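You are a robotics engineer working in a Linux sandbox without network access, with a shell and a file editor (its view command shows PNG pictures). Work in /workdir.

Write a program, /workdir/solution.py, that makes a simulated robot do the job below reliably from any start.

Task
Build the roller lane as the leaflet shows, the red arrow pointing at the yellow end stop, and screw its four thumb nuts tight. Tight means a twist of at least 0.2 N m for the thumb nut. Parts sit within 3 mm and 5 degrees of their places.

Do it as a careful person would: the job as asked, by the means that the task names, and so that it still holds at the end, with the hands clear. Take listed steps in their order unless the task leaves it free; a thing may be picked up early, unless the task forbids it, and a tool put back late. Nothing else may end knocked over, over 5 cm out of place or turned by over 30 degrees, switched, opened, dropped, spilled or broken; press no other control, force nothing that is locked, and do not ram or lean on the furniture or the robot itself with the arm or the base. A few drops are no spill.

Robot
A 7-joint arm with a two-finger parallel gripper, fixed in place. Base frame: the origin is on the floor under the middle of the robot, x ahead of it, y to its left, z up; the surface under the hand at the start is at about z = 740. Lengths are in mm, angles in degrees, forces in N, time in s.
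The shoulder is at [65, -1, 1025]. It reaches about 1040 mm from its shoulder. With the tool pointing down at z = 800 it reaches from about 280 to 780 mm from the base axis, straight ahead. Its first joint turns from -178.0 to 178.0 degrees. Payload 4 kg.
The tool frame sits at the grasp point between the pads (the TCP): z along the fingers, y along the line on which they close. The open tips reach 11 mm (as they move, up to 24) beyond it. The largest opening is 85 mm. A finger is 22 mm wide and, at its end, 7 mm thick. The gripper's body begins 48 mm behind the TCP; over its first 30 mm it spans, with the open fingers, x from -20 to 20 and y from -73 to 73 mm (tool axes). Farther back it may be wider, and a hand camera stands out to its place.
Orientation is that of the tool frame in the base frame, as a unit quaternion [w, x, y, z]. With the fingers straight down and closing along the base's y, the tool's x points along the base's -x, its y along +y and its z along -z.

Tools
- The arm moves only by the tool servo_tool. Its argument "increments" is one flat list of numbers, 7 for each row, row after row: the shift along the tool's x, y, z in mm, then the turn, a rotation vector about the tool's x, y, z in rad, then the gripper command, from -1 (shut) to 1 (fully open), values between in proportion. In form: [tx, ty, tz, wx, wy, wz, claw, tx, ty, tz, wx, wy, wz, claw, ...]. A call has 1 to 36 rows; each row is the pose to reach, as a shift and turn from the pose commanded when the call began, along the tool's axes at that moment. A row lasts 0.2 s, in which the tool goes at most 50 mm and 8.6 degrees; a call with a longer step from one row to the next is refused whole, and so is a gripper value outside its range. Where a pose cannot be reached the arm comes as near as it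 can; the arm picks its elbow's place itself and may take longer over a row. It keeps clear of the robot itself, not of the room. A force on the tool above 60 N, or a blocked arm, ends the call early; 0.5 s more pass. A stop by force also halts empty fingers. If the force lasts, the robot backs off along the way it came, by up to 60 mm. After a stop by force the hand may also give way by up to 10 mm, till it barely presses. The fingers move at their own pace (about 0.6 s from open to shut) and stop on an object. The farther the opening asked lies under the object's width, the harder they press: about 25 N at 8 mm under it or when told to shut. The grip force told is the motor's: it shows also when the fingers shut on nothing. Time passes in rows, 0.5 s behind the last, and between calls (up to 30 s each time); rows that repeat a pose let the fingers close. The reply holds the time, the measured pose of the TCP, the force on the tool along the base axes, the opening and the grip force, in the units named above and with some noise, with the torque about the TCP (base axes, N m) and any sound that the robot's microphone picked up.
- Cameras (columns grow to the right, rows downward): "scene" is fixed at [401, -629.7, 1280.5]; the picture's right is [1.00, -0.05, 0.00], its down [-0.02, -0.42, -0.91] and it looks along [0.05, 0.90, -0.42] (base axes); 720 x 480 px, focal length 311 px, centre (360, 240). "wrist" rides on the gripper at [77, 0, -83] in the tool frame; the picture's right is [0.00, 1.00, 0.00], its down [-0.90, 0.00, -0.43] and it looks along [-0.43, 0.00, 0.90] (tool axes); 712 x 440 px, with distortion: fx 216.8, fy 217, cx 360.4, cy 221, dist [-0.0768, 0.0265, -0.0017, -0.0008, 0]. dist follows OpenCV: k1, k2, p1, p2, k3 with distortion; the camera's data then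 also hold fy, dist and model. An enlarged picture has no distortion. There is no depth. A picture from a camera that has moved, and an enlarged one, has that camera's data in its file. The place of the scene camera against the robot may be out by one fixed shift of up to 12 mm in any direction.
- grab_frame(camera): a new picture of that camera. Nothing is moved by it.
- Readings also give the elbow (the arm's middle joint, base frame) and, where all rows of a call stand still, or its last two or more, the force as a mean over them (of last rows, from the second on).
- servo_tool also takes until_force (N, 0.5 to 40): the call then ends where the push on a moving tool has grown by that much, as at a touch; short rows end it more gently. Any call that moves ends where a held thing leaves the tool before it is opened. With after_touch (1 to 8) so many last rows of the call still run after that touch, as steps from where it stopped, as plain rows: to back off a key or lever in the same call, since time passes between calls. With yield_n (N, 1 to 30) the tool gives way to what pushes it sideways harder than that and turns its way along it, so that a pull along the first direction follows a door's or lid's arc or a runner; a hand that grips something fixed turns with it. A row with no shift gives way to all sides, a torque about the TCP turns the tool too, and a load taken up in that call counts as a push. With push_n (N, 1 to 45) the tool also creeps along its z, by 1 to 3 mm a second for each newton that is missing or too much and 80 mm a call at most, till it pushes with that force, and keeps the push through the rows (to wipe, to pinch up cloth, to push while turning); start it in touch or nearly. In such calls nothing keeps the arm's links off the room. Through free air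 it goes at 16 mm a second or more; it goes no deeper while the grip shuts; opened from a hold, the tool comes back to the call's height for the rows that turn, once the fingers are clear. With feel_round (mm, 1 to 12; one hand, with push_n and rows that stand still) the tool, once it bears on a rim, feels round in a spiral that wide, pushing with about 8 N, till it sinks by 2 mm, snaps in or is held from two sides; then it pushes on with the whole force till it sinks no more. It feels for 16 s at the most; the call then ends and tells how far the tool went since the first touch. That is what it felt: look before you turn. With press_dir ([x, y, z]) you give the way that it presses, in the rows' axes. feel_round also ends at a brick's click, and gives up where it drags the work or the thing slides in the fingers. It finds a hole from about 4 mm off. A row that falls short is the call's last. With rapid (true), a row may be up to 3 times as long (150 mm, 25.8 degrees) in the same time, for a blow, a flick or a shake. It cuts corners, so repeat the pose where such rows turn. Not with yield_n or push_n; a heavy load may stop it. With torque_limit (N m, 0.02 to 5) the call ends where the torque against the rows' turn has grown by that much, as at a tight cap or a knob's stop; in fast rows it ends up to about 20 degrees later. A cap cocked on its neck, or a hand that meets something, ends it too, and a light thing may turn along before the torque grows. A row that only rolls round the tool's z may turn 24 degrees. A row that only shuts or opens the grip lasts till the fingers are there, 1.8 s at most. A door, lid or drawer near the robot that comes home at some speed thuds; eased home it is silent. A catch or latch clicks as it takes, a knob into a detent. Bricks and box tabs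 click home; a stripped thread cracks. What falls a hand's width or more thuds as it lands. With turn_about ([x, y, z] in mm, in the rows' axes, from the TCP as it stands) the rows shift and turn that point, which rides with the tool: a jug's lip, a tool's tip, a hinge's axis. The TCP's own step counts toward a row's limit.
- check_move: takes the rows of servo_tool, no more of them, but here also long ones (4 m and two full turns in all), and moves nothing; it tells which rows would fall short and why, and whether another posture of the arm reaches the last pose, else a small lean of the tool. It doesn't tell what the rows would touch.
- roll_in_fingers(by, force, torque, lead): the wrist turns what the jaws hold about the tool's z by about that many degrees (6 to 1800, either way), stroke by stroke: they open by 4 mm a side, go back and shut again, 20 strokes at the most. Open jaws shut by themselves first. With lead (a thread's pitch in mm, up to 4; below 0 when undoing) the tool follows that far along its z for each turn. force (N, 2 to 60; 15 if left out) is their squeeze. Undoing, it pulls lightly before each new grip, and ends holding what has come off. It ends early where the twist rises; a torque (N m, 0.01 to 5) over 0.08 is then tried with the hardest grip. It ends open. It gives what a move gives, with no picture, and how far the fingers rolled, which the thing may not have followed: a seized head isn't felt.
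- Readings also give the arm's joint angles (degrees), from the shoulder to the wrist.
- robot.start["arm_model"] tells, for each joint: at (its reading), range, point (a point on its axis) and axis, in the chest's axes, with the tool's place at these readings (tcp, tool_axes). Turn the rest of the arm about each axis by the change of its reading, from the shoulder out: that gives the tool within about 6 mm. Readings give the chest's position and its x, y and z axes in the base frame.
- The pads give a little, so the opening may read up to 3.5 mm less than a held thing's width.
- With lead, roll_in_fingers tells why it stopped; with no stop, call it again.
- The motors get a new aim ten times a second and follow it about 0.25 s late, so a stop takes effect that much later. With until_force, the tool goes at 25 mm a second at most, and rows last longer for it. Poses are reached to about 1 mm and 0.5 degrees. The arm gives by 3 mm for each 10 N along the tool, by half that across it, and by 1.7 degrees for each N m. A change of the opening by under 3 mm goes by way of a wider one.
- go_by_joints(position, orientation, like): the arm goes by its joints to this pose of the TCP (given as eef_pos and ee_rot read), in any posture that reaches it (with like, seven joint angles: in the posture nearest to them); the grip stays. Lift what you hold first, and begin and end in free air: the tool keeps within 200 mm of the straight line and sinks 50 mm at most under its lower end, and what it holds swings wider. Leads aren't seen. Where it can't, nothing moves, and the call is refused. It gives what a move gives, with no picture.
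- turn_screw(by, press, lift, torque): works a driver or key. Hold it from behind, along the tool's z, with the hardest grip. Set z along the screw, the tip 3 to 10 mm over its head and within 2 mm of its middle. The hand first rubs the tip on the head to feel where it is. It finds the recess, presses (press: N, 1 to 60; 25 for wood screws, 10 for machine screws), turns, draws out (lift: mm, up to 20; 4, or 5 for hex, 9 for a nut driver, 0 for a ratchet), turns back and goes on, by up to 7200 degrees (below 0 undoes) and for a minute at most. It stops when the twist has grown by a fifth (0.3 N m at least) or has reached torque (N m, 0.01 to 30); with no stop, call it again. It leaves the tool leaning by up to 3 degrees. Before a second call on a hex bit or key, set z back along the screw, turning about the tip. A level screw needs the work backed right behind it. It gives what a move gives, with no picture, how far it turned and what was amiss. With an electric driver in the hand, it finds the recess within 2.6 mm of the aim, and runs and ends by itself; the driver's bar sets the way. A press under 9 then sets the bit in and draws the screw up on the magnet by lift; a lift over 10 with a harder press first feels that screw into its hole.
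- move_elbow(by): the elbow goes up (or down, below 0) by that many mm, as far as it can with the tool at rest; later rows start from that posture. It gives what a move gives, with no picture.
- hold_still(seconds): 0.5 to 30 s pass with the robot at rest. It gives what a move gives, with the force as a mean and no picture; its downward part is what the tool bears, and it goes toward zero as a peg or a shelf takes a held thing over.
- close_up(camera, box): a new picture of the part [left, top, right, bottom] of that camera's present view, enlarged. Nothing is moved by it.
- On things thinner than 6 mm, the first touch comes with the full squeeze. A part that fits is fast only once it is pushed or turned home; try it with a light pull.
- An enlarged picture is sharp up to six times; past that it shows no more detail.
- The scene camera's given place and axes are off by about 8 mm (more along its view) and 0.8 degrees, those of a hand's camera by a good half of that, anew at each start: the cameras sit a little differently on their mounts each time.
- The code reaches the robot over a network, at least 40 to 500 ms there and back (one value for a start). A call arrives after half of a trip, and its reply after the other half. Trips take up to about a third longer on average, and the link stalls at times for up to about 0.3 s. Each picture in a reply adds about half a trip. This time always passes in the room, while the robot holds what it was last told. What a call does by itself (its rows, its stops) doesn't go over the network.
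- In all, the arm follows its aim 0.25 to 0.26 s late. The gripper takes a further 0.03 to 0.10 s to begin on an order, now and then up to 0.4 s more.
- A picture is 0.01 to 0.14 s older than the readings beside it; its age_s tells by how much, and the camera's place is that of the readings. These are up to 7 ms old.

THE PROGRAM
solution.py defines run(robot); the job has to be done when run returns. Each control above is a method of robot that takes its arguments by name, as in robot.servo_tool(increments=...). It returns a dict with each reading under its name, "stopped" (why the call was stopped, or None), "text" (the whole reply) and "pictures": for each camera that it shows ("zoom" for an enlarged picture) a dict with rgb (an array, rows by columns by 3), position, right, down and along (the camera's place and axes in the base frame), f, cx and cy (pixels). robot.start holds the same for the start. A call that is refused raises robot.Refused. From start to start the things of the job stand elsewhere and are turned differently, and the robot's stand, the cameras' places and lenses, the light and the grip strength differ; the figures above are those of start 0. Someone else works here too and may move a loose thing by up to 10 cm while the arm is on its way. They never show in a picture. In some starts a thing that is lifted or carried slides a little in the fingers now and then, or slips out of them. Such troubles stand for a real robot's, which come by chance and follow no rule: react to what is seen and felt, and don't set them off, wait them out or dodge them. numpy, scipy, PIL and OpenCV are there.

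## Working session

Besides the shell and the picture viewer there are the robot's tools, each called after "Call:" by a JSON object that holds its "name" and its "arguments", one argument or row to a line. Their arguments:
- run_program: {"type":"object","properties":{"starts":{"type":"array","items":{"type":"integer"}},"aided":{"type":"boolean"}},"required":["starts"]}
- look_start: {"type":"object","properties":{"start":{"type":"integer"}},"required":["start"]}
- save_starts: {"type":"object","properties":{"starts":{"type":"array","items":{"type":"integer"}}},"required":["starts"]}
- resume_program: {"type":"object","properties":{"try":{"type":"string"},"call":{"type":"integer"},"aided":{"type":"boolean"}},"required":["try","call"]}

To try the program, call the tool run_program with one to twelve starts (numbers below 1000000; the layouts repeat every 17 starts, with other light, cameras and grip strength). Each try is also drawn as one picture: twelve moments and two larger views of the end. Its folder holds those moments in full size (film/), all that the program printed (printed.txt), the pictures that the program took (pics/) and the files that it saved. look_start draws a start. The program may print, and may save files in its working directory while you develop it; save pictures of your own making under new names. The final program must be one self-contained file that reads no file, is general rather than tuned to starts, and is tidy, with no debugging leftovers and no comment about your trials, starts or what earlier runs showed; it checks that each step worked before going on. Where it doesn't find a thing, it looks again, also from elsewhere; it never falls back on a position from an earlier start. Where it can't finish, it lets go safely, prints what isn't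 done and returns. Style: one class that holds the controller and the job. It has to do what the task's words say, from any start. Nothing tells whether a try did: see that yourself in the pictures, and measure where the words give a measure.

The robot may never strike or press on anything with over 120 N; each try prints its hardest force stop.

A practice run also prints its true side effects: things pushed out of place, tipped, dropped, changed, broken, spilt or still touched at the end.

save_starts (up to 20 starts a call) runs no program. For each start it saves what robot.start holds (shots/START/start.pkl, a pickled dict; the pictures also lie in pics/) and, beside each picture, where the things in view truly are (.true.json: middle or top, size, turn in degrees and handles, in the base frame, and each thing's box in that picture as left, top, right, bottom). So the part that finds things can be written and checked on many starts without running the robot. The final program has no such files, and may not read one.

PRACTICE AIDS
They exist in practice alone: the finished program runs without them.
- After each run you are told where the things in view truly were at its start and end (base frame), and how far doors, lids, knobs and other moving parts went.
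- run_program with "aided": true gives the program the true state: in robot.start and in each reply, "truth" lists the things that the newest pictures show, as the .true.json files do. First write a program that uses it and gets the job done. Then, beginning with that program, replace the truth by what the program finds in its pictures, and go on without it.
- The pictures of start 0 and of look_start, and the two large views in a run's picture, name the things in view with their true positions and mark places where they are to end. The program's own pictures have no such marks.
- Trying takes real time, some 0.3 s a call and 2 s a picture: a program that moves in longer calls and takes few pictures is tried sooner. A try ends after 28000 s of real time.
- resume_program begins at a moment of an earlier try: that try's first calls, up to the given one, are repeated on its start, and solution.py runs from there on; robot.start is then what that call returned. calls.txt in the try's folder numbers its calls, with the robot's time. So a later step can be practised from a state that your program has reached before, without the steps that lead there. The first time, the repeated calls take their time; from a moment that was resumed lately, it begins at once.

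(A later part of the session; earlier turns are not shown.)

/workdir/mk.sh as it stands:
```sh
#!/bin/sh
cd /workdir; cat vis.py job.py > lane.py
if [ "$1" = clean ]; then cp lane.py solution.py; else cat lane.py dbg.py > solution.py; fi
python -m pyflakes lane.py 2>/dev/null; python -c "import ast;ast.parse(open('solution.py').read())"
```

```bash
cd /workdir && sed -n 420,610p job.py; cat dbg.py
```

```text
            raise Trouble(f'the {name} is not where it was')
        at = found.at
        tool = at @ self.grasp(thing, *plan.angles)
        self.settle(pose(*back[:3, 3] * 28) @ tool, 1.0)
        if self.line(tool, 5, until_force=6) or self.tool[2, 3] < tool[2, 3] + 2:
            self.grip(0)
        if self.opening or abs(self.width - thing.width) > 2.5:
            self.grip(plan.opening)
            self.line(above @ tool)
            self.loose[name].append(at)
            raise Trouble(f'the fingers did not get the {name}')
        off = (inv(tool) @ self.tool)[:3, 3]
        self.held = Record(name=name, thing=thing, origin=at, lifted_with=tool,
                           at=pose(-off[0], 0, -off[2]) @ inv(self.grasp(thing, *plan.angles[:2], 0)))
        self.line(above @ self.aim, 12)
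        self.check_hold()

    def check_hold(self):
        if abs(self.width - self.held.thing.width) > 3.5:
            name, self.held = self.held.name, None
            self.loose[name] = []
            raise Trouble(f'the {name} slipped out of the fingers')

    def measure_hold(self):
        """Looks how the part lies between the fingers."""
        held, long = self.held, bool(self.held.thing.radius)
        view = self.look_at(held.thing, self.tool @ held.at, 12)
        view.hiding = view.hiding[:1]
        pads = self.tool @ pose(z=reach(self.width) - 6)
        offsets = grid(span(9, 1), [0], span(6, 1), [0], span(4 * long, 1), [0])
        guesses = search_edges(view, held.thing, self.tool @ held.at, offsets, pads, 0.7)
        fits = [fit_edges([view], held.thing, at, [2, 0.2, 1, 0, long, 0.1 * long], pads) for at in guesses]
        at, contrast, _ = max(fits, key=lambda fit: fit[1])
        return inv(self.tool) @ at, contrast

    def let_go(self):
        self.grip(self.held.thing.width + 8)
        self.held = None

    def put_back(self):
        """Sets the held part down where it came from."""
        held = self.held
        down = held.origin @ inv(held.at)
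        self.travel(pose(z=30) @ down)
        self.line(pose(z=-3) @ down, 3, until_force=4)
        self.let_go()
        self.rise()
        self.loose[held.name].append(held.origin)

    # -------------------------------------------------------------- fitting

    def plan_place(self, place):
        """The place, turned the way that suits the hand best."""
        thing, fingers = self.held.thing, skin(hand(self.held.thing.width + 8), 5)

        def cost(turned):
            tool = self.frame @ turned @ inv(self.held.at)
            room = self.clearance(carry(tool, fingers), self.things())
            return strain(tool) + strain(pose(z=80) @ tool) + max(8 - room, 0) ** 2 / 2

        return min((place @ pose(about_z=turn) for turn in range(0, 360, 30 if thing.form == 'sleeve' else 180)),
                   key=cost)

    def over(self, place, height, nudge=(0, 0, 0)):
        """The tool's pose that has the held part so far above its place."""
        return self.frame @ place @ pose(*nudge[:2], height, about_z=nudge[2]) @ inv(self.held.at)

    def lower(self, place, start, end, seat):
        """Lowers the part from one height to another, nudging it aside where it catches."""
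        strip = self.held.thing.form == 'strip'
        nudges = [(0, 0, 0), (0, 0, 0), (1, 0, 0), (-1, 0, 0), (0, 1, 0), (0, -1, 0)]
        nudges += [(0, 0, 0.4), (0, 0, -0.4)] if strip else [(1.5, 1.5, 0), (-1.5, 1.5, 0), (-1.5, -1.5, 0), (1.5, -1.5, 0)]
        for nudge in nudges:
            self.settle(self.over(place, start, nudge))
            free = self.load()
            self.line(self.over(place, end - 2.5 * seat, nudge), 3, until_force=6 if strip else 14)
            self.check_hold()
            height = (inv(self.frame @ place) @ self.tool @ self.held.at)[2, 3]
            tipping = abs((self.load() - free)[3:] @ self.tool[:3, 1])
            if height < end + 1.5 and (seat or not strip or tipping < 0.2):
                return
            start = min(start, height + (6 if strip else 3))
        raise Trouble(f'the {self.held.name} does not go in')

    def insert(self, place):
        """Brings the held part into its place and lets go of it."""
        thing = self.held.thing
        place = self.plan_place(place)
        on_studs = thing.form in ('strip', 'sleeve')
        clear = STUD_TIP - place[2, 3] if on_studs else 35 if thing.form == 'plate' else 22
        self.travel(self.over(place, clear + 30))
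        self.check_hold()
        if not self.frame_in_place(self.look()):
            self.measure_frame()
            self.travel(self.over(place, clear + 30))
        self.line(self.over(place, clear + 12))
        self.check_hold()
        self.measure_hold()
        if self.held.name == 'thumb nut':
            levels = [clear + 4, THREAD_START - place[2, 3]]
        elif thing.form == 'strip':
            levels = [clear + 4, clear - 6, THREAD_END - place[2, 3] - 5, 0]
        else:
            levels = [clear + 4, 0]
        for start, end in zip(levels, levels[1:]):
            self.lower(place, start, end, end == levels[-1])
        self.let_go()

    def screw(self, place):
        """Runs the nut down its stud with long turns of the wrist, then tightens it."""
        nut = PARTS['thumb nut']
        centre = (self.frame @ place)[:3, 3] + (0, 0, 4.5 + reach(nut.width))
        azimuth, radius, height = to_polar(pose(*centre))[:3]

        def wind(yaw, sink=0.0, **guards):
            now = to_polar(self.aim)
            count = int(abs(yaw - now[3]) / 22) + 1
            return self.send([from_polar(azimuth, radius, height - sink * k / count,
                                         now[3] + (yaw - now[3]) * k / count, 0, 0)
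                              for k in range(1, count + 1)], **guards)

        self.grip(nut.width + 12)
        self.line(from_polar(azimuth, radius, height, to_polar(self.aim)[3], 0, 0), 10)
        for _ in range(11):
            wind(150)
            self.settle(from_polar(azimuth, radius, height, 150, 0, 0))
            self.grip(nut.width - 5)
            turned = wind(-150, THREAD_PITCH * 300 / 360, torque_limit=0.12)
            self.grip(nut.width + 10)
            if not turned:
                break
        wind(60)
        self.settle(from_polar(azimuth, radius, height, 60, 0, 0))
        for _ in range(3):
            self.read(self.robot.roll_in_fingers(by=360, force=15, torque=NUT_TORQUE, lead=THREAD_PITCH))
            self.aim, self.opening = self.tool, nut.width + 10
            if 'torque asked' in (self.reply['stopped'] or ''):
                return
        raise Trouble('the thumb nut does not get tight')

    def seen_in_place(self, name, place):
        thing, at = PARTS[name], self.frame @ place
        self.opening = 70.0
        self.line(pose(z=40) @ self.aim, 15)
        self.line(pose(z=50) @ self.aim)
        view = self.look_at(thing, at, 15)
        view.hiding += self.lane()
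        long = bool(thing.radius)
        found, contrast, _ = fit_edges([view], thing, at, [2, 2, 2, 0, long, long])
        return contrast > 0.4

    def fit(self, name, place):
        """Puts one part in its place, with a few more tries where a step fails."""
        for attempt in range(5):
            try:
                self.pick(name)
                self.insert(place)
                if name == 'thumb nut':
                    self.screw(place)
                self.line(pose(z=25) @ self.aim, 10)
                if not self.seen_in_place(name, place):
                    raise Trouble(f'the {name} is not seen in its place')
                self.placed.append((name, place))
                return
            except Trouble as trouble:
                print(f'{trouble}')
                self.rise()
                if self.held:
                    self.put_back()
        raise Trouble(f'the {name} could not be fitted')

    def build(self):
        try:
            self.get_bearings()
            for name, places in STEPS:
                if name in ('keeper strip', 'spacer', 'thumb nut'):
                    self.measure_frame()
                for place in places:
                    self.fit(name, place)
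            print('The lane is built and its four nuts are tight.')
        except Trouble as trouble:
            left = [name for name, places in STEPS for _ in places][len(self.placed):]
            print(f'Stopped: {trouble}. Not done: {", ".join(left)}.')
        self.rise()
        self.travel(from_polar(to_polar(self.aim)[0], 400, 1000, 0, 0, 0))


def run(robot):
    RollerLane(robot).build()


# ---- development hooks
import pickle as _pk, traceback as _tb, builtins as _b, time as _time
np.set_printoptions(precision=2,suppress=True,linewidth=250)
_LOG=open('log.txt','w');_ST=Record(n=0,me=None,truth=None,depth=0)
def log(*a): _b.print(f"{_ST.me.reply['time'] if _ST.me else 0:.0f}",' '.join(' '.join(str(x) for x in a).split()),file=_LOG,flush=True)
def print(*a): log('PRINT',*a);_b.print(f"{_ST.me.reply['time']:.0f}",*a)
def _u(T): return unpose(T).round(1)
def _tr(name,near):
    t=_ST.truth
    if not t:return None
    t=[x for x in (t['things'] if isinstance(t,dict) else t) if x['name']==name]
    if not t:return None
    x=min(t,key=lambda x:norm(np.array(x['centre'])-near));return x if norm(np.array(x['centre'])-near)<150 else None
def _mid(thing,at):
    lo=np.min([m-h for m,h,_ in thing.solids],0);hi=np.max([m+h for m,h,_ in thing.solids],0);return carry(at,((lo+hi)/2)[None])[0]
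def _err(name,at,axes=None):
    c=_mid(PARTS[name],at);x=_tr(name,c)
    if not x:return ''
    return f"TRUE-off {((at if axes is None else axes)[:3,:3].T@(x['centre']-c)).round(1)} tilt {x.get('tilt')}"
class _Rob:
    def __init__(s,r): s._r=r
    def __getattr__(s,k):
        f=getattr(s._r,k)
        if k in('start','Refused'):return f
        def g(**kw):
            o=f(**kw);_ST.n+=1
            if k=='close_up':_ST.truth=o.get('truth')
            elif o.get('stopped') or 'sound' in o['text'] or 'heard' in o['text']: log('   !',k,o.get('stopped') and o['stopped'][:70],[l for l in o['text'].split('\n') if 'sound' in l or 'heard' in l])
            return o
        return g
_fe=fit_edges
def fit_edges(views,thing,at,*a,**k):
    r=_fe(views,thing,at,*a,**k);_ST.last=(r[1],_u(inv(at)@r[0]));return r
_lo=locate
def locate(views,thing,at,*a):
    f=_lo(views,thing,at,*a);name=[n for n in PARTS if PARTS[n] is thing][0]
    log('  locate',[v.id for v in views],f'{f.contrast:.2f} {f.colour:.2f}',_u(f.at)[[0,1,2,5]],'moved',_u(inv(at)@f.at)[[0,1,2,5]],_err(name,f.at));return f
class Dbg(RollerLane):
    def look(s,*a,**k):
        v=super().look(*a,**k);v.id=_ST.n
        d={k:x for k,x in vars(v).items() if k not in('log','maps','rgb','hiding')}
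        d.update(jpg=cv2.imencode('.jpg',v.rgb,[1,97,cv2.IMWRITE_JPEG_SAMPLING_FACTOR,cv2.IMWRITE_JPEG_SAMPLING_FACTOR_444])[1],width=s.width,truth=_ST.truth,frame=s.frame,table=s.table,leaflet=s.leaflet,placed=list(s.placed),held=s.held and (s.held.name,s.held.at),fix=s.camera.fix,shift=s.camera.shift,t=s.reply['time'])
        _pk.dump(d,open(f'v{v.id:04d}.pkl','wb'));return v
    def send(s,poses,rest=1,**k):
        r=super().send(poses,rest,**k);log('    mv',len(poses),poses[-1][:3,3].round(1),'miss',_u(inv(poses[-1])@s.tool),r,'F',s.reply['ft_force'],s.reply['moment'],'w',s.width,s.joints.round().astype(int));return r
    def load(s):
        r=super().load();log('    load',r.round(2));return r
    def swing(s,g):
        j=s.joints;super().swing(g);log('swing',j.round(),s.joints.round())
    def calibrate(s,a):
        r=super().calibrate(a);x=_tr('lane frame',a[:3,3]);log('calibrate',r,_ST.last[0],_u(s.camera.fix),s.camera.shift,s.frame is not None and _u(s.frame),x and (x['centre'],x['yaw']));return r
    def find_parts(s,v):
        super().find_parts(v);log('parts',v[0].id,{n[:3]:[a[:2,3].round().astype(int).tolist() for a in l] for n,l in s.loose.items()},'leaflet',_u(s.leaflet))
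    def frame_in_place(s,v):
        r=super().frame_in_place(v);log('  frame_in_place',v.id,r,f'{_ST.last[0]:.2f}',_ST.last[1][[0,1,5]]);return r
    def measure_frame(s):
        f=s.frame;super().measure_frame();x=_tr('lane frame',f[:3,3]);log('measure_frame',_ST.n,f'{_ST.last[0]:.2f}',_u(inv(f)@s.frame)[[0,1,5]],_u(s.frame)[[0,1,5]],x and (x['centre'],x['yaw']))
    def measure_hold(s,*a):
        h=s.held.at;r=super().measure_hold(*a);p=pose(z=reach(s.width)-6)
        log('  hold',_ST.n,f'{r[1]:.2f}','seen',_u(inv(p)@r[0]@inv(h)@p),_err(s.held.name,s.tool@h,s.tool),'w',s.width);return r
    def hover(s,thing,at,plan):
        log('  plan',plan.angles,f'{plan.cost:.0f}');return super().hover(thing,at,plan)
    def pick(s,n):
        log('PICK',n,'call',_ST.n);super().pick(n)
    def lower(s,place,*a):
        t=s.reply['time'];super().lower(place,*a);log('  lowered',np.round(a[:2],1),_u(inv(s.frame@place)@s.tool@s.held.at),f"{s.reply['time']-t:.0f}s")
    def screw(s,p):
        log('  screw call',_ST.n);super().screw(p);log('  screwed',s.reply.get('fingers rolled'),s.reply['stopped'])
    def seen_in_place(s,n,p):
        r=super().seen_in_place(n,p);log('  seen',_ST.n,r,f'{_ST.last[0]:.2f}',_ST.last[1],_err(n,s.frame@p));return r
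def run(robot):
    me=_ST.me=Dbg(_Rob(robot))
    try: me.build()
    except Exception: log(_tb.format_exc());raise
```

```bash
cd /workdir && ./mk.sh
```

```text
(no output)
```

Call:
{"name": "run_program", "arguments": {
  "starts": [1,2,3],
  "aided": true
}}

```text
start 1: the program ran to its end; ended at 1895 s after 997 calls; force stops 0; side effects: none; picture: runs/010_start1/film.png
truly, at the start (base frame, mm): lane frame middle [518.0, -65.0, 787.0], turned 88.0 degrees; steel roller middle [576.0, -391.0, 760.0], turned -15.0 degrees; steel roller middle [431.0, -353.0, 760.0], turned -15.0 degrees; brake roller middle [479.0, -366.0, 760.0], turned -15.0 degrees; steel roller middle [672.0, -416.0, 760.0], turned -15.0 degrees; steel roller middle [527.0, -379.0, 760.0], turned -15.0 degrees; brake roller middle [624.0, -404.0, 760.0], turned -15.0 degrees; end stop middle [428.0, 517.0, 775.0], turned 124.0 degrees; entry plate middle [528.0, -582.0, 759.0], turned 57.0 degrees; spacer middle [283.0, 63.0, 751.0], turned -82.0 degrees; spacer middle [280.0, -93.0, 751.0], turned 113.0 degrees; keeper strip middle [470.0, 180.0, 756.0], turned 3.0 degrees; guide rail middle [466.0, 280.0, 758.0], turned 3.0 degrees; spacer middle [393.0, 34.0, 751.0], turned -50.0 degrees; spacer middle [385.0, 76.0, 751.0], turned -116.0 degrees; keeper strip middle [468.0, 228.0, 756.0], turned 3.0 degrees
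truly, at the end (base frame, mm): lane frame middle [517.0, -65.0, 787.0], turned 88.0 degrees; steel roller middle [515.0, -135.0, 772.0], turned 88.0 degrees; steel roller middle [521.0, 3.0, 772.0], turned 88.0 degrees; brake roller middle [516.0, -89.0, 772.0], turned 88.0 degrees; steel roller middle [518.0, -43.0, 772.0], turned 88.0 degrees; steel roller middle [513.0, -181.0, 772.0], turned 88.0 degrees; brake roller middle [521.0, 49.0, 772.0], turned 88.0 degrees; end stop middle [523.0, 102.0, 780.0], turned 88.0 degrees; entry plate middle [511.0, -234.0, 764.0], turned 88.0 degrees; spacer middle [600.0, 75.0, 799.0], turned 111.0 degrees; keeper strip middle [595.0, -69.0, 784.0], turned -92.0 degrees; guide rail middle [439.0, -63.0, 816.0], turned -92.0 degrees; keeper strip middle [440.0, -63.0, 784.0], turned -92.0 degrees; guide rail middle [595.0, -69.0, 816.0], turned -92.0 degrees; thumb nut middle [590.0, -211.0, 830.0], turned 88.0 degrees; thumb nut middle [445.0, 80.0, 830.0], turned -112.0 degrees
376 the steel roller is not where it was
650 the keeper strip does not go in
1322 the thumb nut is not where it was
1891 The lane is built and its four nuts are tight.

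start 2: the program ran to its end; ended at 1375 s after 844 calls; force stops 0; side effects: none; picture: runs/010_start2/film.png
truly, at the start (base frame, mm): lane frame middle [487.0, -184.0, 787.0], turned -82.0 degrees; steel roller middle [490.0, -518.0, 760.0], turned 1.0 degrees; steel roller middle [341.0, -521.0, 760.0], turned 1.0 degrees; brake roller middle [391.0, -520.0, 760.0], turned 1.0 degrees; steel roller middle [590.0, -517.0, 760.0], turned 1.0 degrees; steel roller middle [441.0, -519.0, 760.0], turned 1.0 degrees; brake roller middle [540.0, -518.0, 760.0], turned 1.0 degrees; end stop middle [469.0, 321.0, 775.0], turned -59.0 degrees; entry plate middle [363.0, -716.0, 759.0], turned 48.0 degrees; spacer middle [331.0, -199.0, 751.0], turned 0.0 degrees; spacer middle [314.0, 34.0, 751.0], turned 77.0 degrees; keeper strip middle [527.0, 72.0, 756.0], turned -2.0 degrees; guide rail middle [530.0, 172.0, 758.0], turned -2.0 degrees; spacer middle [344.0, 140.0, 751.0], turned -37.0 degrees; spacer middle [310.0, -64.0, 751.0], turned 69.0 degrees; keeper strip middle [529.0, 120.0, 756.0], turned -2.0 degrees
truly, at the end (base frame, mm): lane frame middle [487.0, -184.0, 787.0], turned -82.0 degrees; steel roller middle [478.0, -116.0, 772.0], turned 98.0 degrees; steel roller middle [498.0, -251.0, 772.0], turned 98.0 degrees; brake roller middle [483.0, -161.0, 772.0], turned 98.0 degrees; steel roller middle [491.0, -206.0, 772.0], turned 98.0 degrees; steel roller middle [472.0, -70.0, 772.0], turned 98.0 degrees; brake roller middle [505.0, -297.0, 772.0], turned 98.0 degrees; end stop middle [511.0, -349.0, 780.0], turned -82.0 degrees; entry plate middle [463.0, -18.0, 764.0], turned 98.0 degrees; spacer middle [585.0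, -314.0, 799.0], turned -52.0 degrees; spacer middle [430.0, -336.0, 799.0], turned 27.0 degrees; keeper strip middle [564.0, -172.0, 784.0], turned -82.0 degrees; guide rail middle [563.0, -172.0, 816.0], turned -82.0 degrees; spacer middle [543.0, -31.0, 799.0], turned -60.0 degrees; spacer middle [388.0, -53.0, 799.0], turned 78.0 degrees; keeper strip middle [410.0, -195.0, 784.0], turned -82.0 degrees
310 the steel roller is not where it was
1372 The lane is built and its four nuts are tight.

start 3: the program ran to its end; ended at 904 s after 578 calls; force stops 0; side effects: none; picture: runs/010_start3/film.png
truly, at the start (base frame, mm): lane frame middle [463.0, -170.0, 787.0], turned 89.0 degrees; steel roller middle [494.0, -490.0, 760.0], turned -7.0 degrees; steel roller middle [345.0, -471.0, 760.0], turned -7.0 degrees; brake roller middle [395.0, -478.0, 760.0], turned -7.0 degrees; steel roller middle [749.0, -464.0, 754.0], turned 20.0 degrees; steel roller middle [444.0, -484.0, 760.0], turned -7.0 degrees; brake roller middle [544.0, -496.0, 760.0], turned -7.0 degrees; end stop middle [381.0, 367.0, 775.0], turned 101.0 degrees; entry plate middle [569.0, -643.0, 759.0], turned -83.0 degrees; spacer middle [273.0, -45.0, 751.0], turned 64.0 degrees; spacer middle [320.0, 171.0, 751.0], turned 104.0 degrees; keeper strip middle [511.0, 115.0, 756.0], turned 6.0 degrees; guide rail middle [500.0, 215.0, 758.0], turned 6.0 degrees; spacer middle [303.0, -1.0, 751.0], turned -154.0 degrees; spacer middle [636.0, -58.0, 751.0], turned 77.0 degrees; keeper strip middle [506.0, 163.0, 756.0], turned 6.0 degrees
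truly, at the end (base frame, mm): lane frame middle [463.0, -170.0, 787.0], turned 89.0 degrees; steel roller middle [463.0, -147.0, 772.0], turned 89.0 degrees; steel roller middle [459.0, -285.0, 772.0], turned 89.0 degrees; brake roller middle [465.0, -54.0, 772.0], turned 89.0 degrees; steel roller middle [464.0, -101.0, 772.0], turned -92.0 degrees; steel roller middle [460.0, -239.0, 772.0], turned 89.0 degrees; brake roller middle [462.0, -192.0, 772.0], turned 89.0 degrees; end stop middle [468.0, -2.0, 780.0], turned 89.0 degrees; entry plate middle [460.0, -337.0, 764.0], turned -91.0 degrees; spacer middle [273.0, -45.0, 751.0], turned 64.0 degrees; spacer middle [381.0, -311.0, 799.0], turned -17.0 degrees; keeper strip middle [386.0, -168.0, 784.0], turned -91.0 degrees; guide rail middle [500.0, 215.0, 758.0], turned 6.0 degrees; spacer middle [388.0, -25.0, 799.0], turned -96.0 degrees; spacer middle [537.0, -315.0, 799.0], turned 44.0 degrees; keeper strip middle [541.0, -171.0, 784.0], turned -91.0 degrees
136 the entry plate slipped out of the fingers
291 the steel roller is not where it was
758 the spacer is not where it was
792 the spacer is not where it was
829 the spacer is not where it was
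862 the spacer is not where it was
899 the spacer is not where it was
900 Stopped: the spacer could not be fitted. Not done: spacer, guide rail, guide rail, thumb nut, thumb nut, thumb nut, thumb nut.
```

View /workdir/runs/010_start1/film.png

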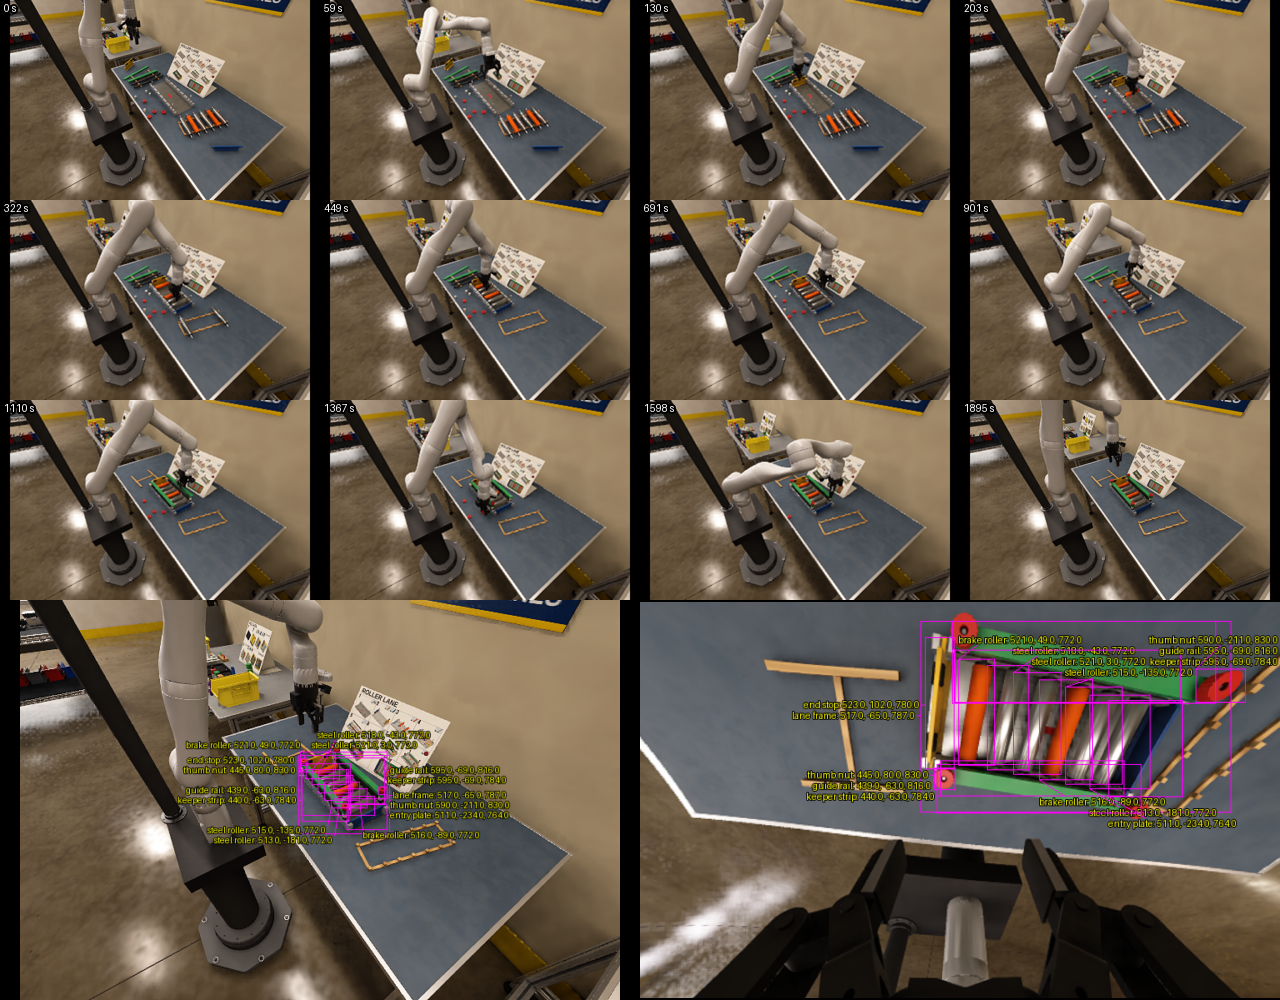

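```bash
cd /workdir && ls runs/010_start1 | head -20 && grep -v ' mv \| load ' runs/010_start1/log.txt | cut -c1-170
```

```text
calls.txt
film
film.png
log.txt
pics
printed.txt
solution.py
v0005.pkl
v0006.pkl
v0007.pkl
v0009.pkl
v0010.pkl
v0011.pkl
v0013.pkl
v0014.pkl
v0015.pkl
v0017.pkl
v0018.pkl
v0019.pkl
v0021.pkl
9 swing [ 26. 16. -12. 79. 3. 86. 142.] [ 33. -7. -1. 119. -0. 37. 1.]
65 calibrate True 0.7233145671604398 [ 0.2 -3.9 9.5 -0.6 0.1 0.2] [-0.38 -0.54 0.96] [517.5 -65.4 739.6 0. 0. 88.1] ([518.0, -65.0, 787.0], 88.0)
65 parts 5 {'end': [[425, 516]], 'ent': [[529, -581]], 'bra': [[481, -366], [627, -408]], 'ste': [[530, -378], [578, -395], [677, -416], [297, 282]], 'kee': [[470, 179], 
65 PICK end stop call 41
100 swing [ 17. 47. 67. 96. -58. 85. -34.] [-21. 32. 1. 95. -23. 59. -64.]
100 plan (180, 0, 0) 1
104 locate [45] 0.78 0.90 [426.8 516.4 739.6 34.3] moved [ 1.2 -0.7 -0. -0.3] TRUE-off [ 1.4 -0.2 0.4] tilt 0
107 locate [45, 47] 0.74 0.88 [427.1 516.4 739.6 34.2] moved [ 0.2 -0.2 0. -0. ] TRUE-off [ 1.1 -0. 0.4] tilt 0
121 frame_in_place 54 True 0.74 [-0.1 -0.5 -0.1]
123 hold 56 0.78 seen [ 0.4 0.2 -0.5 -0. 0.5 -0. ] TRUE-off [ 1.4 -0.1 -0.4] tilt 0 w 6.1
132 lowered [39 0] [ 0. 0.3 0. -0.1 -0. 0. ] 9s
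139 seen 65 True 0.74 [-0.3 0.3 1.2 0. 0.2 0.3] TRUE-off [-1. -0. 0.4] tilt 0
139 PICK entry plate call 65
139 plan (0, 10, 0) 6
145 locate [67] 0.66 0.81 [ 526.7 -582.1 739.6 147.7] moved [1.1 2.3 0. 0. ] TRUE-off [-1.1 -0.7 -0.1] tilt 0
147 locate [67, 69] 0.64 0.83 [ 526.7 -581.8 739.6 147.7] moved [ 0.1 -0.3 0. 0.1] TRUE-off [-1.2 -0.5 -0.1] tilt 0
159 frame_in_place 75 True 0.78 [-0.5 0.5 0. ]
161 hold 77 0.67 seen [-0.2 0.3 5.9 0. 2.6 -0.1] TRUE-off [ 1.3 -0. -0.7] tilt 0 w 6.1
170 lowered [39 0] [ 0.4 0.9 -0.1 0.1 0.2 0.1] 9s
177 seen 86 True 0.77 [ 0.9 1.4 -0.4 0. 0.3 0.3] TRUE-off [ 0.1 1.2 -0.1] tilt 0
177 PICK brake roller call 86
177 plan (0, 0, -8) 10
182 locate [88] 0.69 0.98 [ 478.5 -365.5 759.6 75.6] moved [-0.2 2.5 6. -0.3] TRUE-off [-0.3 -0.6 0.4] tilt 0
184 locate [88, 90] 0.69 0.86 [ 478.6 -365.4 759.6 75.6] moved [ 0.2 -0.1 0. 0. ] TRUE-off [-0.5 -0.5 0.4] tilt 0
199 frame_in_place 97 True 0.75 [-0.2 -0. 0. ]
201 hold 99 0.68 seen [-1. 0.4 2.4 0. -1.5 0. ] TRUE-off [ 0.4 0.4 -0.8] tilt 0 w 27.5
209 lowered [26 0] [ 0.4 0.4 0.2 0.1 0.1 -0.1] 8s
216 seen 108 True 0.73 [ 1.7 0.8 -2.7 -0. -0.1 0.2] TRUE-off [0.8 0.6 0.4] tilt 0
216 PICK brake roller call 108
216 plan (0, 0, 0) 19
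221 locate [110] 0.68 0.91 [ 623.7 -403.5 759.6 75.6] moved [ 3.7 4.8 6. -0.7] TRUE-off [-0.4 -0.5 0.4] tilt 0
223 locate [110, 112] 0.67 0.87 [ 623.6 -403.2 759.6 75.6] moved [0.3 0.1 0. 0. ] TRUE-off [-0.7 -0.6 0.4] tilt 0
236 frame_in_place 118 True 0.77 [-0.5 -0.6 -0. ]
238 hold 120 0.69 seen [-0.8 0.2 0.2 0. 0.5 0. ] TRUE-off [0.5 0.3 0.3] tilt 1 w 27.8
246 lowered [26 0] [-0.1 0.3 0.1 0.1 0.2 -0.1] 8s
252 seen 129 True 0.75 [ 1.2 0.9 -2.3 0. 0.3 0.1] TRUE-off [-0.7 0.5 0.4] tilt 0
252 PICK steel roller call 129
252 plan (0, 0, 0) 8
257 locate [131] 0.59 0.90 [ 527. -378.1 759.6 75.5] moved [-0.3 2.5 6. 0. ] TRUE-off [-0.9 -0.2 0.4] tilt 0
259 locate [131, 133] 0.59 0.88 [ 527.1 -378. 759.6 75.5] moved [0.1 0. 0. 0. ] TRUE-off [-1. -0.2 0.4] tilt 0
272 frame_in_place 139 True 0.78 [-0.1 0.3 0. ]
274 hold 141 0.64 seen [-0.8 0.2 0.7 0. -0.3 0. ] TRUE-off [ 0.3 -0. 0. ] tilt 0 w 27.7
283 lowered [26 0] [-0. 0.4 0. -0.1 -0. -0.1] 9s
290 seen 151 True 0.63 [ 1.6 0.7 -1.3 0. 0.2 0.2] TRUE-off [-0.2 0.6 0.4] tilt 0
290 PICK steel roller call 151
290 plan (0, 0, 0) 2
296 locate [153] 0.58 0.87 [ 575.1 -390.7 759.6 75.5] moved [ 3.5 3.9 6. -0. ] TRUE-off [-0.1 -0.9 0.4] tilt 0
298 locate [153, 155] 0.58 0.89 [ 575.3 -390.6 759.6 75.5] moved [ 0.1 -0.2 0. 0. ] TRUE-off [-0.2 -0.7 0.4] tilt 0
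312 frame_in_place 162 True 0.78 [-0.2 -0. 0. ]
314 hold 164 0.62 seen [-0.1 0.2 -1. 0. 0.9 -0. ] TRUE-off [ 0.9 -0. -0.9] tilt 1 w 27.5
323 lowered [26 0] [-0.5 0.2 0. 0.2 0.3 0. ] 9s
331 seen 174 True 0.66 [ 0.2 0.8 -0.5 0. 0.6 0.4] TRUE-off [-0.7 0.6 0.4] tilt 0
331 PICK steel roller call 174
331 plan (0, 10, -8) 16
336 locate [176] 0.58 0.98 [ 672.3 -415.9 759.6 75.5] moved [-0.8 4.3 6. -1.1] TRUE-off [-0.1 0.2 0.4] tilt 0
338 locate [176, 178] 0.57 0.82 [ 672.2 -415.8 759.6 75.4] moved [ 0.1 0.1 0. -0. ] TRUE-off [-0.3 0.2 0.4] tilt 0
351 frame_in_place 184 True 0.77 [-0.3 -0.1 0. ]
353 hold 186 0.62 seen [-1.2 0.1 1.9 -0. -0.6 -0. ] TRUE-off [ 1.1 -0.3 0.7] tilt 8 w 28.2
364 lowered [26 0] [ 0.4 0.4 0.2 -0. 0.2 -0.2] 11s
370 seen 197 True 0.67 [ 1.4 1.1 -1.7 0. 0. 0.1] TRUE-off [0.3 0.6 0.4] tilt 8
370 PICK steel roller call 197
370 plan (180, -10, 0) 40
376 locate [199] 0.22 -0.23 [294.7 294.2 753.6 113. ] moved [12.5 -3.2 0. -4. ]
376 PRINT the steel roller is not where it was
378 PICK steel roller call 200
399 parts 203 {'end': [], 'ent': [], 'bra': [], 'ste': [[429, -358]], 'kee': [[468, 227], [473, 190]], 'spa': [[392, 32], [384, 75], [283, 62], [280, -95]], 'gui': [[441,
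399 plan (0, 0, 0) 2
425 locate [223] 0.59 0.95 [ 430.3 -352.8 759.6 75.4] moved [ 4.8 0.2 6. -0.7] TRUE-off [ 0. -0.7 0.4] tilt 0
428 locate [223, 225] 0.60 0.95 [ 430.3 -352.7 759.6 75.6] moved [0.1 0.1 0. 0.1] TRUE-off [-0.1 -0.8 0.4] tilt 0
440 frame_in_place 231 True 0.79 [-0.3 -0.2 0. ]
442 hold 233 0.60 seen [-1. 0.1 1.9 0. -0.4 -0. ] TRUE-off [ 1. -0.5 -0.6] tilt 1 w 27.9
450 lowered [26 0] [-1.7 0. 0.1 -0.2 0.2 0. ] 8s
458 seen 242 True 0.69 [-1.1 0.5 -0.6 0. 0.9 0.3] TRUE-off [-2.2 0.5 0.4] tilt 0
472 measure_frame 251 0.76 [ 0. 0. -0.] [517.5 -65.4 88.1] ([518.0, -65.0, 787.0], 88.0)
472 PICK keeper strip call 251
472 plan (180, 0, 0) 1
476 locate [253] 0.73 0.90 [467.2 227.4 751.6 3. ] moved [-0.5 0.1 0. -0.1] TRUE-off [0.8 0.5 0.4] tilt 0
479 locate [253, 255] 0.70 0.85 [467.5 227.4 751.6 3. ] moved [ 0.3 -0.1 0. -0. ] TRUE-off [0.6 0.6 0.4] tilt 0
493 frame_in_place 262 True 0.67 [0.3 0.5 0. ]
495 hold 264 0.71 seen [ 1.5 0.2 0.8 -0. -0.3 -0.1] TRUE-off [ 0.7 0.3 -0.4] tilt 0 w 15.9
501 lowered [59. 49.] [-0.7 -0.4 49.3 0.2 0.3 -0.1] 7s
504 ! servo_tool stopped in row 6: the force on the tool changed by as much as was aske []
513 ! servo_tool stopped in row 5: the force on the tool changed by as much as was aske []
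522 ! servo_tool stopped in row 4: the force on the tool changed by as much as was aske []
531 lowered [49. 33.] [-0.6 -0.1 33. -0.1 -0.2 0.1] 30s
534 ! servo_tool stopped in row 13: the force on the tool changed by as much as was ask []
539 lowered [33. 0.] [-0.5 0.8 0.4 -0.1 0.4 -0.1] 8s
545 seen 298 True 0.61 [ 0.3 -0.1 -0.3 -0. 0.2 -0. ] TRUE-off [-0.1 -0.4 0.4] tilt 0
545 PICK keeper strip call 298
545 plan (180, 0, 0) 1
550 locate [300] 0.70 0.98 [469.8 179.2 751.6 3. ] moved [ -3.7 -10.6 12. 0.2] TRUE-off [0.3 0.7 0.4] tilt 0
552 locate [300, 302] 0.68 0.94 [469.9 179.4 751.6 3. ] moved [0.1 0.1 0. 0. ] TRUE-off [0.2 0.6 0.4] tilt 0
564 frame_in_place 308 False 0.36 [-0.3 0.6 -0.1]
582 measure_frame 317 0.66 [-0.2 0.2 0. ] [517.3 -65.6 88.2] ([518.0, -65.0, 787.0], 88.0)
587 hold 320 0.70 seen [ 1. 0.3 0.5 -0. -0.2 -0.1] TRUE-off [ 0.5 0.2 -0.7] tilt 0 w 16.2
593 lowered [59. 49.] [-0. 0.8 49. -0. -0. -0.3] 7s
621 ! servo_tool stopped in row 4: the force on the tool changed by as much as was aske []
627 ! servo_tool stopped in row 3: the force on the tool changed by as much as was aske []
633 ! servo_tool stopped in row 3: the force on the tool changed by as much as was aske []
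639 ! servo_tool stopped in row 4: the force on the tool changed by as much as was aske []
650 PRINT the keeper strip does not go in
656 ! servo_tool stopped in row 13: the force on the tool changed by as much as was ask []
662 PICK keeper strip call 369
662 plan (180, 0, 0) 1
664 locate [371] 0.72 0.99 [470.8 178.8 751.6 3.1] moved [ 0.8 -0.6 0. 0.1] TRUE-off [1.3 0.1 0.4] tilt 0
667 locate [371, 373] 0.69 0.97 [471.1 178.8 751.6 3.1] moved [0.3 0. 0. 0. ] TRUE-off [0.9 0.1 0.4] tilt 0
680 frame_in_place 380 True 0.63 [ 0.2 0.5 -0. ]
682 hold 382 0.73 seen [ 1.4 0.4 1.3 0. -0.6 0. ] TRUE-off [ 0.7 0.2 -0.5] tilt 0 w 16.3
689 lowered [59. 49.] [-0.1 1.3 47.7 -0. -0. -0.1] 6s
701 lowered [49. 33.] [-0.2 -0.1 33.8 0.1 0.2 0.1] 12s
708 lowered [33. 0.] [ 0.1 0.4 -0.5 -0.2 -0.5 -0.1] 8s
716 seen 403 True 0.68 [-0.3 0.2 1.5 -0. -1. 0. ] TRUE-off [-0.9 -0.8 0.4] tilt 0
732 measure_frame 412 0.67 [0.4 0.9 0. ] [516.4 -65.2 88.2] ([518.0, -65.0, 787.0], 88.0)
732 PICK spacer call 412
732 plan (195, 0, 0) 1
737 locate [414] 0.78 0.81 [384.2 75.3 739.6 0. ] moved [-0.2 0.5 0. 0. ] TRUE-off [0.8 0.7 0.4] tilt 0
740 locate [414, 416] 0.76 0.81 [384.3 75.4 739.6 0. ] moved [0. 0. 0. 0.] TRUE-off [0.7 0.6 0.4] tilt 0
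751 frame_in_place 422 True 0.71 [ 0. -1. -0.]
753 hold 424 0.51 seen [-3. 0.3 3.9 -0. 0. -0. ] TRUE-off [ 0.9 0.3 -0.4] tilt 0 w 15.4
766 lowered [51. 0.] [-0.3 -0.1 -0.4 0.1 0. 0.3] 13s
773 seen 436 True 0.77 [-0.8 0.2 0. 0. 0. 0. ] TRUE-off [-0.4 -0. 0.4] tilt 0
773 PICK spacer call 436
773 plan (180, 0, 0) 0
776 locate [438] 0.76 0.75 [392. 33.1 739.6 0. ] moved [-0.2 0.6 0. 0. ] TRUE-off [1. 0.9 0.4] tilt 0
779 locate [438, 440] 0.74 0.81 [392. 33. 739.6 0. ] moved [-0.1 -0.1 0. 0. ] TRUE-off [1. 1. 0.4] tilt 0
792 frame_in_place 448 False 0.70 [ 0. -1.9 -0.1]
806 measure_frame 457 0.67 [-0.1 -0.3 -0. ] [516.7 -65.3 88.2] ([518.0, -65.0, 787.0], 88.0)
812 hold 460 0.59 seen [-3.7 0.3 3.4 0. 0. -0. ] TRUE-off [ 0.6 -0.1 -0.1] tilt 0 w 15.6
823 lowered [51. 0.] [ 1.2 -0.3 -0.1 0.1 -0.1 0.1] 11s
830 seen 470 True 0.81 [ 0. -0.7 -0.2 0. 0. -0. ] TRUE-off [ 1. -1.6 0.4] tilt 0
830 PICK spacer call 470
835 swing [-20. 24. -43. 106. 19. 57. -3.] [ 11. 19. -1. 106. -0. 55. 17.]
835 plan (195, -10, 0) 5
837 locate [474] 0.73 0.65 [282.6 62.4 739.6 0. ] moved [-0.5 0.8 0. 0. ] TRUE-off [0.4 0.6 0.4] tilt 0
840 locate [474, 476] 0.70 0.45 [282.5 62.4 739.6 0. ] moved [-0.1 0.1 0. 0. ] TRUE-off [0.5 0.6 0.4] tilt 0
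852 frame_in_place 482 True 0.67 [ 0.1 1.1 -0.1]
854 hold 484 0.62 seen [-0.9 0.2 0.3 -0. 0. -0. ] TRUE-off [ 0.5 0.5 -1.3] tilt 1 w 15.8
863 lowered [51. 0.] [-0.3 0.4 -0.2 0.3 -0.3 -0. ] 9s
870 seen 493 True 0.75 [-0.3 0.4 -0.1 0. 0. -0. ] TRUE-off [ 0.8 -0.9 0.4] tilt 0
870 PICK spacer call 493
870 plan (150, -10, 0) 5
874 locate [495] 0.73 0.56 [279.5 -93. 739.6 0. ] moved [-0.4 1.8 0. 0. ] TRUE-off [0.5 0. 0.4] tilt 0
876 locate [495, 497] 0.72 0.50 [279.3 -92.9 739.6 0. ] moved [-0.2 0.1 0. 0. ] TRUE-off [ 0.7 -0.1 0.4] tilt 0
888 frame_in_place 503 True 0.70 [ 0.2 -0.5 0. ]
890 hold 505 0.69 seen [-0.4 0.3 0.4 -0. 0. -0. ] TRUE-off [ 0.9 -0.5 -0.7] tilt 0 w 16.3
899 lowered [51. 0.] [ 0.5 0.4 -0. 0.1 -0.4 -0.2] 9s
906 seen 514 True 0.75 [-0.3 0. -0.5 0. 0. -0. ] TRUE-off [-0. -1.7 0.4] tilt 0
906 PICK guide rail call 514
906 plan (180, 0, 0) 1
908 locate [516] 0.81 1.00 [464.8 279.3 751.6 3. ] moved [ 0.2 -0.3 0. -0.1] TRUE-off [1.2 0.6 0.4] tilt 0
911 locate [516, 518] 0.80 0.79 [464.8 279.3 751.6 3. ] moved [ 0.1 -0.1 0. 0. ] TRUE-off [1.2 0.7 0.4] tilt 0
923 frame_in_place 524 False 0.66 [ 0.7 -1.7 -0.3]
941 measure_frame 533 0.60 [-0.4 0.2 0. ] [516.5 -65.7 88.2] ([518.0, -65.0, 787.0], 88.0)
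946 hold 536 0.65 seen [ 1.4 0.3 1.3 0. -0.1 -0.2] TRUE-off [ 1. 0.6 -0.1] tilt 0 w 22.0
954 lowered [29. 19.] [-0.7 0.9 19.1 0.1 0.1 -0.3] 8s
960 ! servo_tool stopped in row 7: the force on the tool changed by as much as was aske []
966 ! servo_tool stopped in row 5: the force on the tool changed by as much as was aske []
976 ! servo_tool stopped in row 4: the force on the tool changed by as much as was aske []
982 ! servo_tool stopped in row 5: the force on the tool changed by as much as was aske []
988 ! servo_tool stopped in row 5: the force on the tool changed by as much as was aske []
997 ! servo_tool stopped in row 5: the force on the tool changed by as much as was aske []
1010 lowered [19. 3.] [-1. 0.2 4.2 0.1 0.8 0.3] 57s
1017 ! servo_tool stopped in row 2: the force on the tool changed by as much as was aske []
1026 ! servo_tool stopped in row 3: the force on the tool changed by as much as was aske []
1035 ! servo_tool stopped in row 3: the force on the tool changed by as much as was aske []
1038 lowered [3. 0.] [-0.5 0.9 0. -0.2 -0.5 0. ] 28s
1044 seen 607 True 0.75 [ 0.1 -0.5 -0.5 -0. -0.3 -0. ] TRUE-off [ 0.3 -1.4 0.4] tilt 0
1044 PICK guide rail call 607
1049 swing [ 10. 19. 33. 105. -11. 59. -64.] [-14. 17. 2. 104. 0. 58. -76.]
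1049 plan (180, 0, 0) 1
1053 locate [611] 0.82 1.00 [441.8 378.3 739.6 15. ] moved [ 0.7 -1. 0. -0.1]
1056 locate [611, 613] 0.81 0.94 [441.7 378.4 739.6 15. ] moved [-0.1 0.2 0. 0. ]
1068 frame_in_place 619 True 0.67 [-0.2 -0.3 -0. ]
1070 hold 621 0.70 seen [ 0.7 0.3 0.9 0. 0.4 -0.1] w 21.9
1085 lowered [29. 19.] [-0.3 0.5 19.2 0.2 -0.1 -0.1] 15s
1088 ! servo_tool stopped in row 7: the force on the tool changed by as much as was aske []
1094 ! servo_tool stopped in row 4: the force on the tool changed by as much as was aske []
1104 ! servo_tool stopped in row 4: the force on the tool changed by as much as was aske []
1110 ! servo_tool stopped in row 4: the force on the tool changed by as much as was aske []
1118 lowered [19. 3.] [-0.1 1. 3.2 -0.1 -0.2 -0.1] 33s
1125 lowered [3. 0.] [-0.1 0.8 -0.1 0.2 0.2 -0.1] 7s
1132 seen 664 True 0.75 [-1.2 0. -1.3 -0. -0.8 -0.2]
1149 measure_frame 673 0.68 [ 0.1 -0.3 -0. ] [516.9 -65.6 88.2] ([518.0, -65.0, 787.0], 88.0)
1149 PICK thumb nut call 673
1149 plan (150, 0, 0) 0
1152 locate [675] 0.74 1.00 [ 328.2 -141.1 739.6 0. ] moved [0.1 1.3 0. 0. ]
1155 locate [675, 677] 0.70 1.00 [ 328.4 -141.1 739.6 0. ] moved [0.2 0. 0. 0. ]
1166 frame_in_place 683 True 0.70 [ 0.7 -0.1 0. ]
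1168 hold 685 0.58 seen [-6.5 0.2 6. -0. 0. -0. ] w 26.7
1175 lowered [17. 8.3] [-1.3 1.2 5.3 -0.1 0.4 0.2] 6s
1176 screw call 690
1292 ! servo_tool stopped in row 4: the torque grew by the amount asked; the commanded p []
1298 ! roll_in_fingers the twist at the wrist rose to the torque asked for []
1312 screwed 34.0 the twist at the wrist rose to the torque asked for
1316 seen 742 True 0.71 [ 0.1 2.3 -2.1 0. 0. -0. ]
1316 PICK thumb nut call 742
1316 plan (180, 0, 0) 1
1319 locate [744] 0.69 1.00 [ 380.5 -181.3 739.6 0. ] moved [0.1 0.1 0. 0. ]
1322 locate [744, 746] 0.54 0.69 [ 380.9 -181.2 739.6 0. ] moved [0.3 0. 0. 0. ]
1322 PRINT the thumb nut is not where it was
1324 PICK thumb nut call 747
1345 parts 750 {'end': [], 'ent': [], 'bra': [], 'ste': [], 'kee': [], 'spa': [], 'gui': [], 'thu': [[380, -182], [318, -13], [276, -160]]} leaflet [698.2 -12.6 739.6 0. 
1354 swing [ 27. -7. -52. 121. -15. 33. 16.] [ 85. -5. -1. 122. 1. 32. -1.]
1354 plan (180, 0, 0) 1
1359 locate [772] 0.69 1.00 [ 380.7 -181.4 739.6 0. ] moved [0.3 0.2 0. 0. ]
1362 locate [772, 774] 0.57 0.94 [ 380.9 -181.2 739.6 0. ] moved [0.2 0.2 0. 0. ]
1374 frame_in_place 780 False 0.71 [ 0.1 -1.9 0.1]
1388 measure_frame 789 0.69 [ 0.3 0.1 -0.1] [516.8 -65.3 88.1] ([518.0, -65.0, 787.0], 88.0)
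1396 hold 792 0.53 seen [ 0. 0. -0.7 0. 0. -0. ] w 26.0
1402 lowered [17. 8.3] [-0.5 -1.4 5.4 -0.2 -0. -0.1] 7s
1404 screw call 797
1519 ! servo_tool stopped in row 5: the torque grew by the amount asked; the commanded p []
1529 ! roll_in_fingers the twist at the wrist rose to the torque asked for []
1541 screwed 11.0 the twist at the wrist rose to the torque asked for
1546 seen 853 True 0.70 [-1.5 0.2 -2.1 0. 0. -0. ]
1546 PICK thumb nut call 853
1546 plan (180, -10, 0) 5
1549 locate [855] 0.68 1.00 [319.1 -12.6 739.6 0. ] moved [0.9 0.3 0. 0. ]
1552 locate [855, 857] 0.65 1.00 [319.1 -12.6 739.6 0. ] moved [0.1 0. 0. 0. ]
1564 frame_in_place 863 True 0.71 [-0.4 0.2 0.1]
1566 hold 865 0.52 seen [-3.7 0.2 3.4 -0. -0. -0. ] w 26.8
1574 lowered [17. 8.3] [-0.9 -0.2 5.7 0.2 0.1 -0. ] 8s
1575 screw call 871
1696 ! servo_tool stopped in row 4: the torque grew by the amount asked; the commanded p []
1702 ! roll_in_fingers the twist at the wrist rose to the torque asked for []
1715 screwed 17.0 the twist at the wrist rose to the torque asked for
1720 seen 924 True 0.72 [-1.7 2.3 -2.3 0. 0. -0. ]
1720 PICK thumb nut call 924
1720 plan (150, -10, 0) 5
1724 locate [926] 0.75 1.00 [ 276.1 -160. 739.6 0. ] moved [0.4 0.4 0. 0. ]
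1726 locate [926, 928] 0.71 0.99 [ 276.1 -159.9 739.6 0. ] moved [-0.1 0. 0. 0. ]
1738 frame_in_place 934 True 0.70 [-0.2 0.4 -0.2]
1740 hold 936 0.56 seen [-2.8 0.1 1.8 -0. 0. 0. ] w 26.3
1747 lowered [17. 8.3] [-1. -0.5 4.9 -0.1 0.4 -0.3] 7s
1748 screw call 941
1868 ! servo_tool stopped in row 4: the torque grew by the amount asked; the commanded p []
1874 ! roll_in_fingers the twist at the wrist rose to the torque asked for []
1886 screwed 11.0 the twist at the wrist rose to the torque asked for
1891 seen 995 True 0.69 [-1.8 0.3 -1.9 0. 0. -0. ]
1891 PRINT The lane is built and its four nuts are tight.
```

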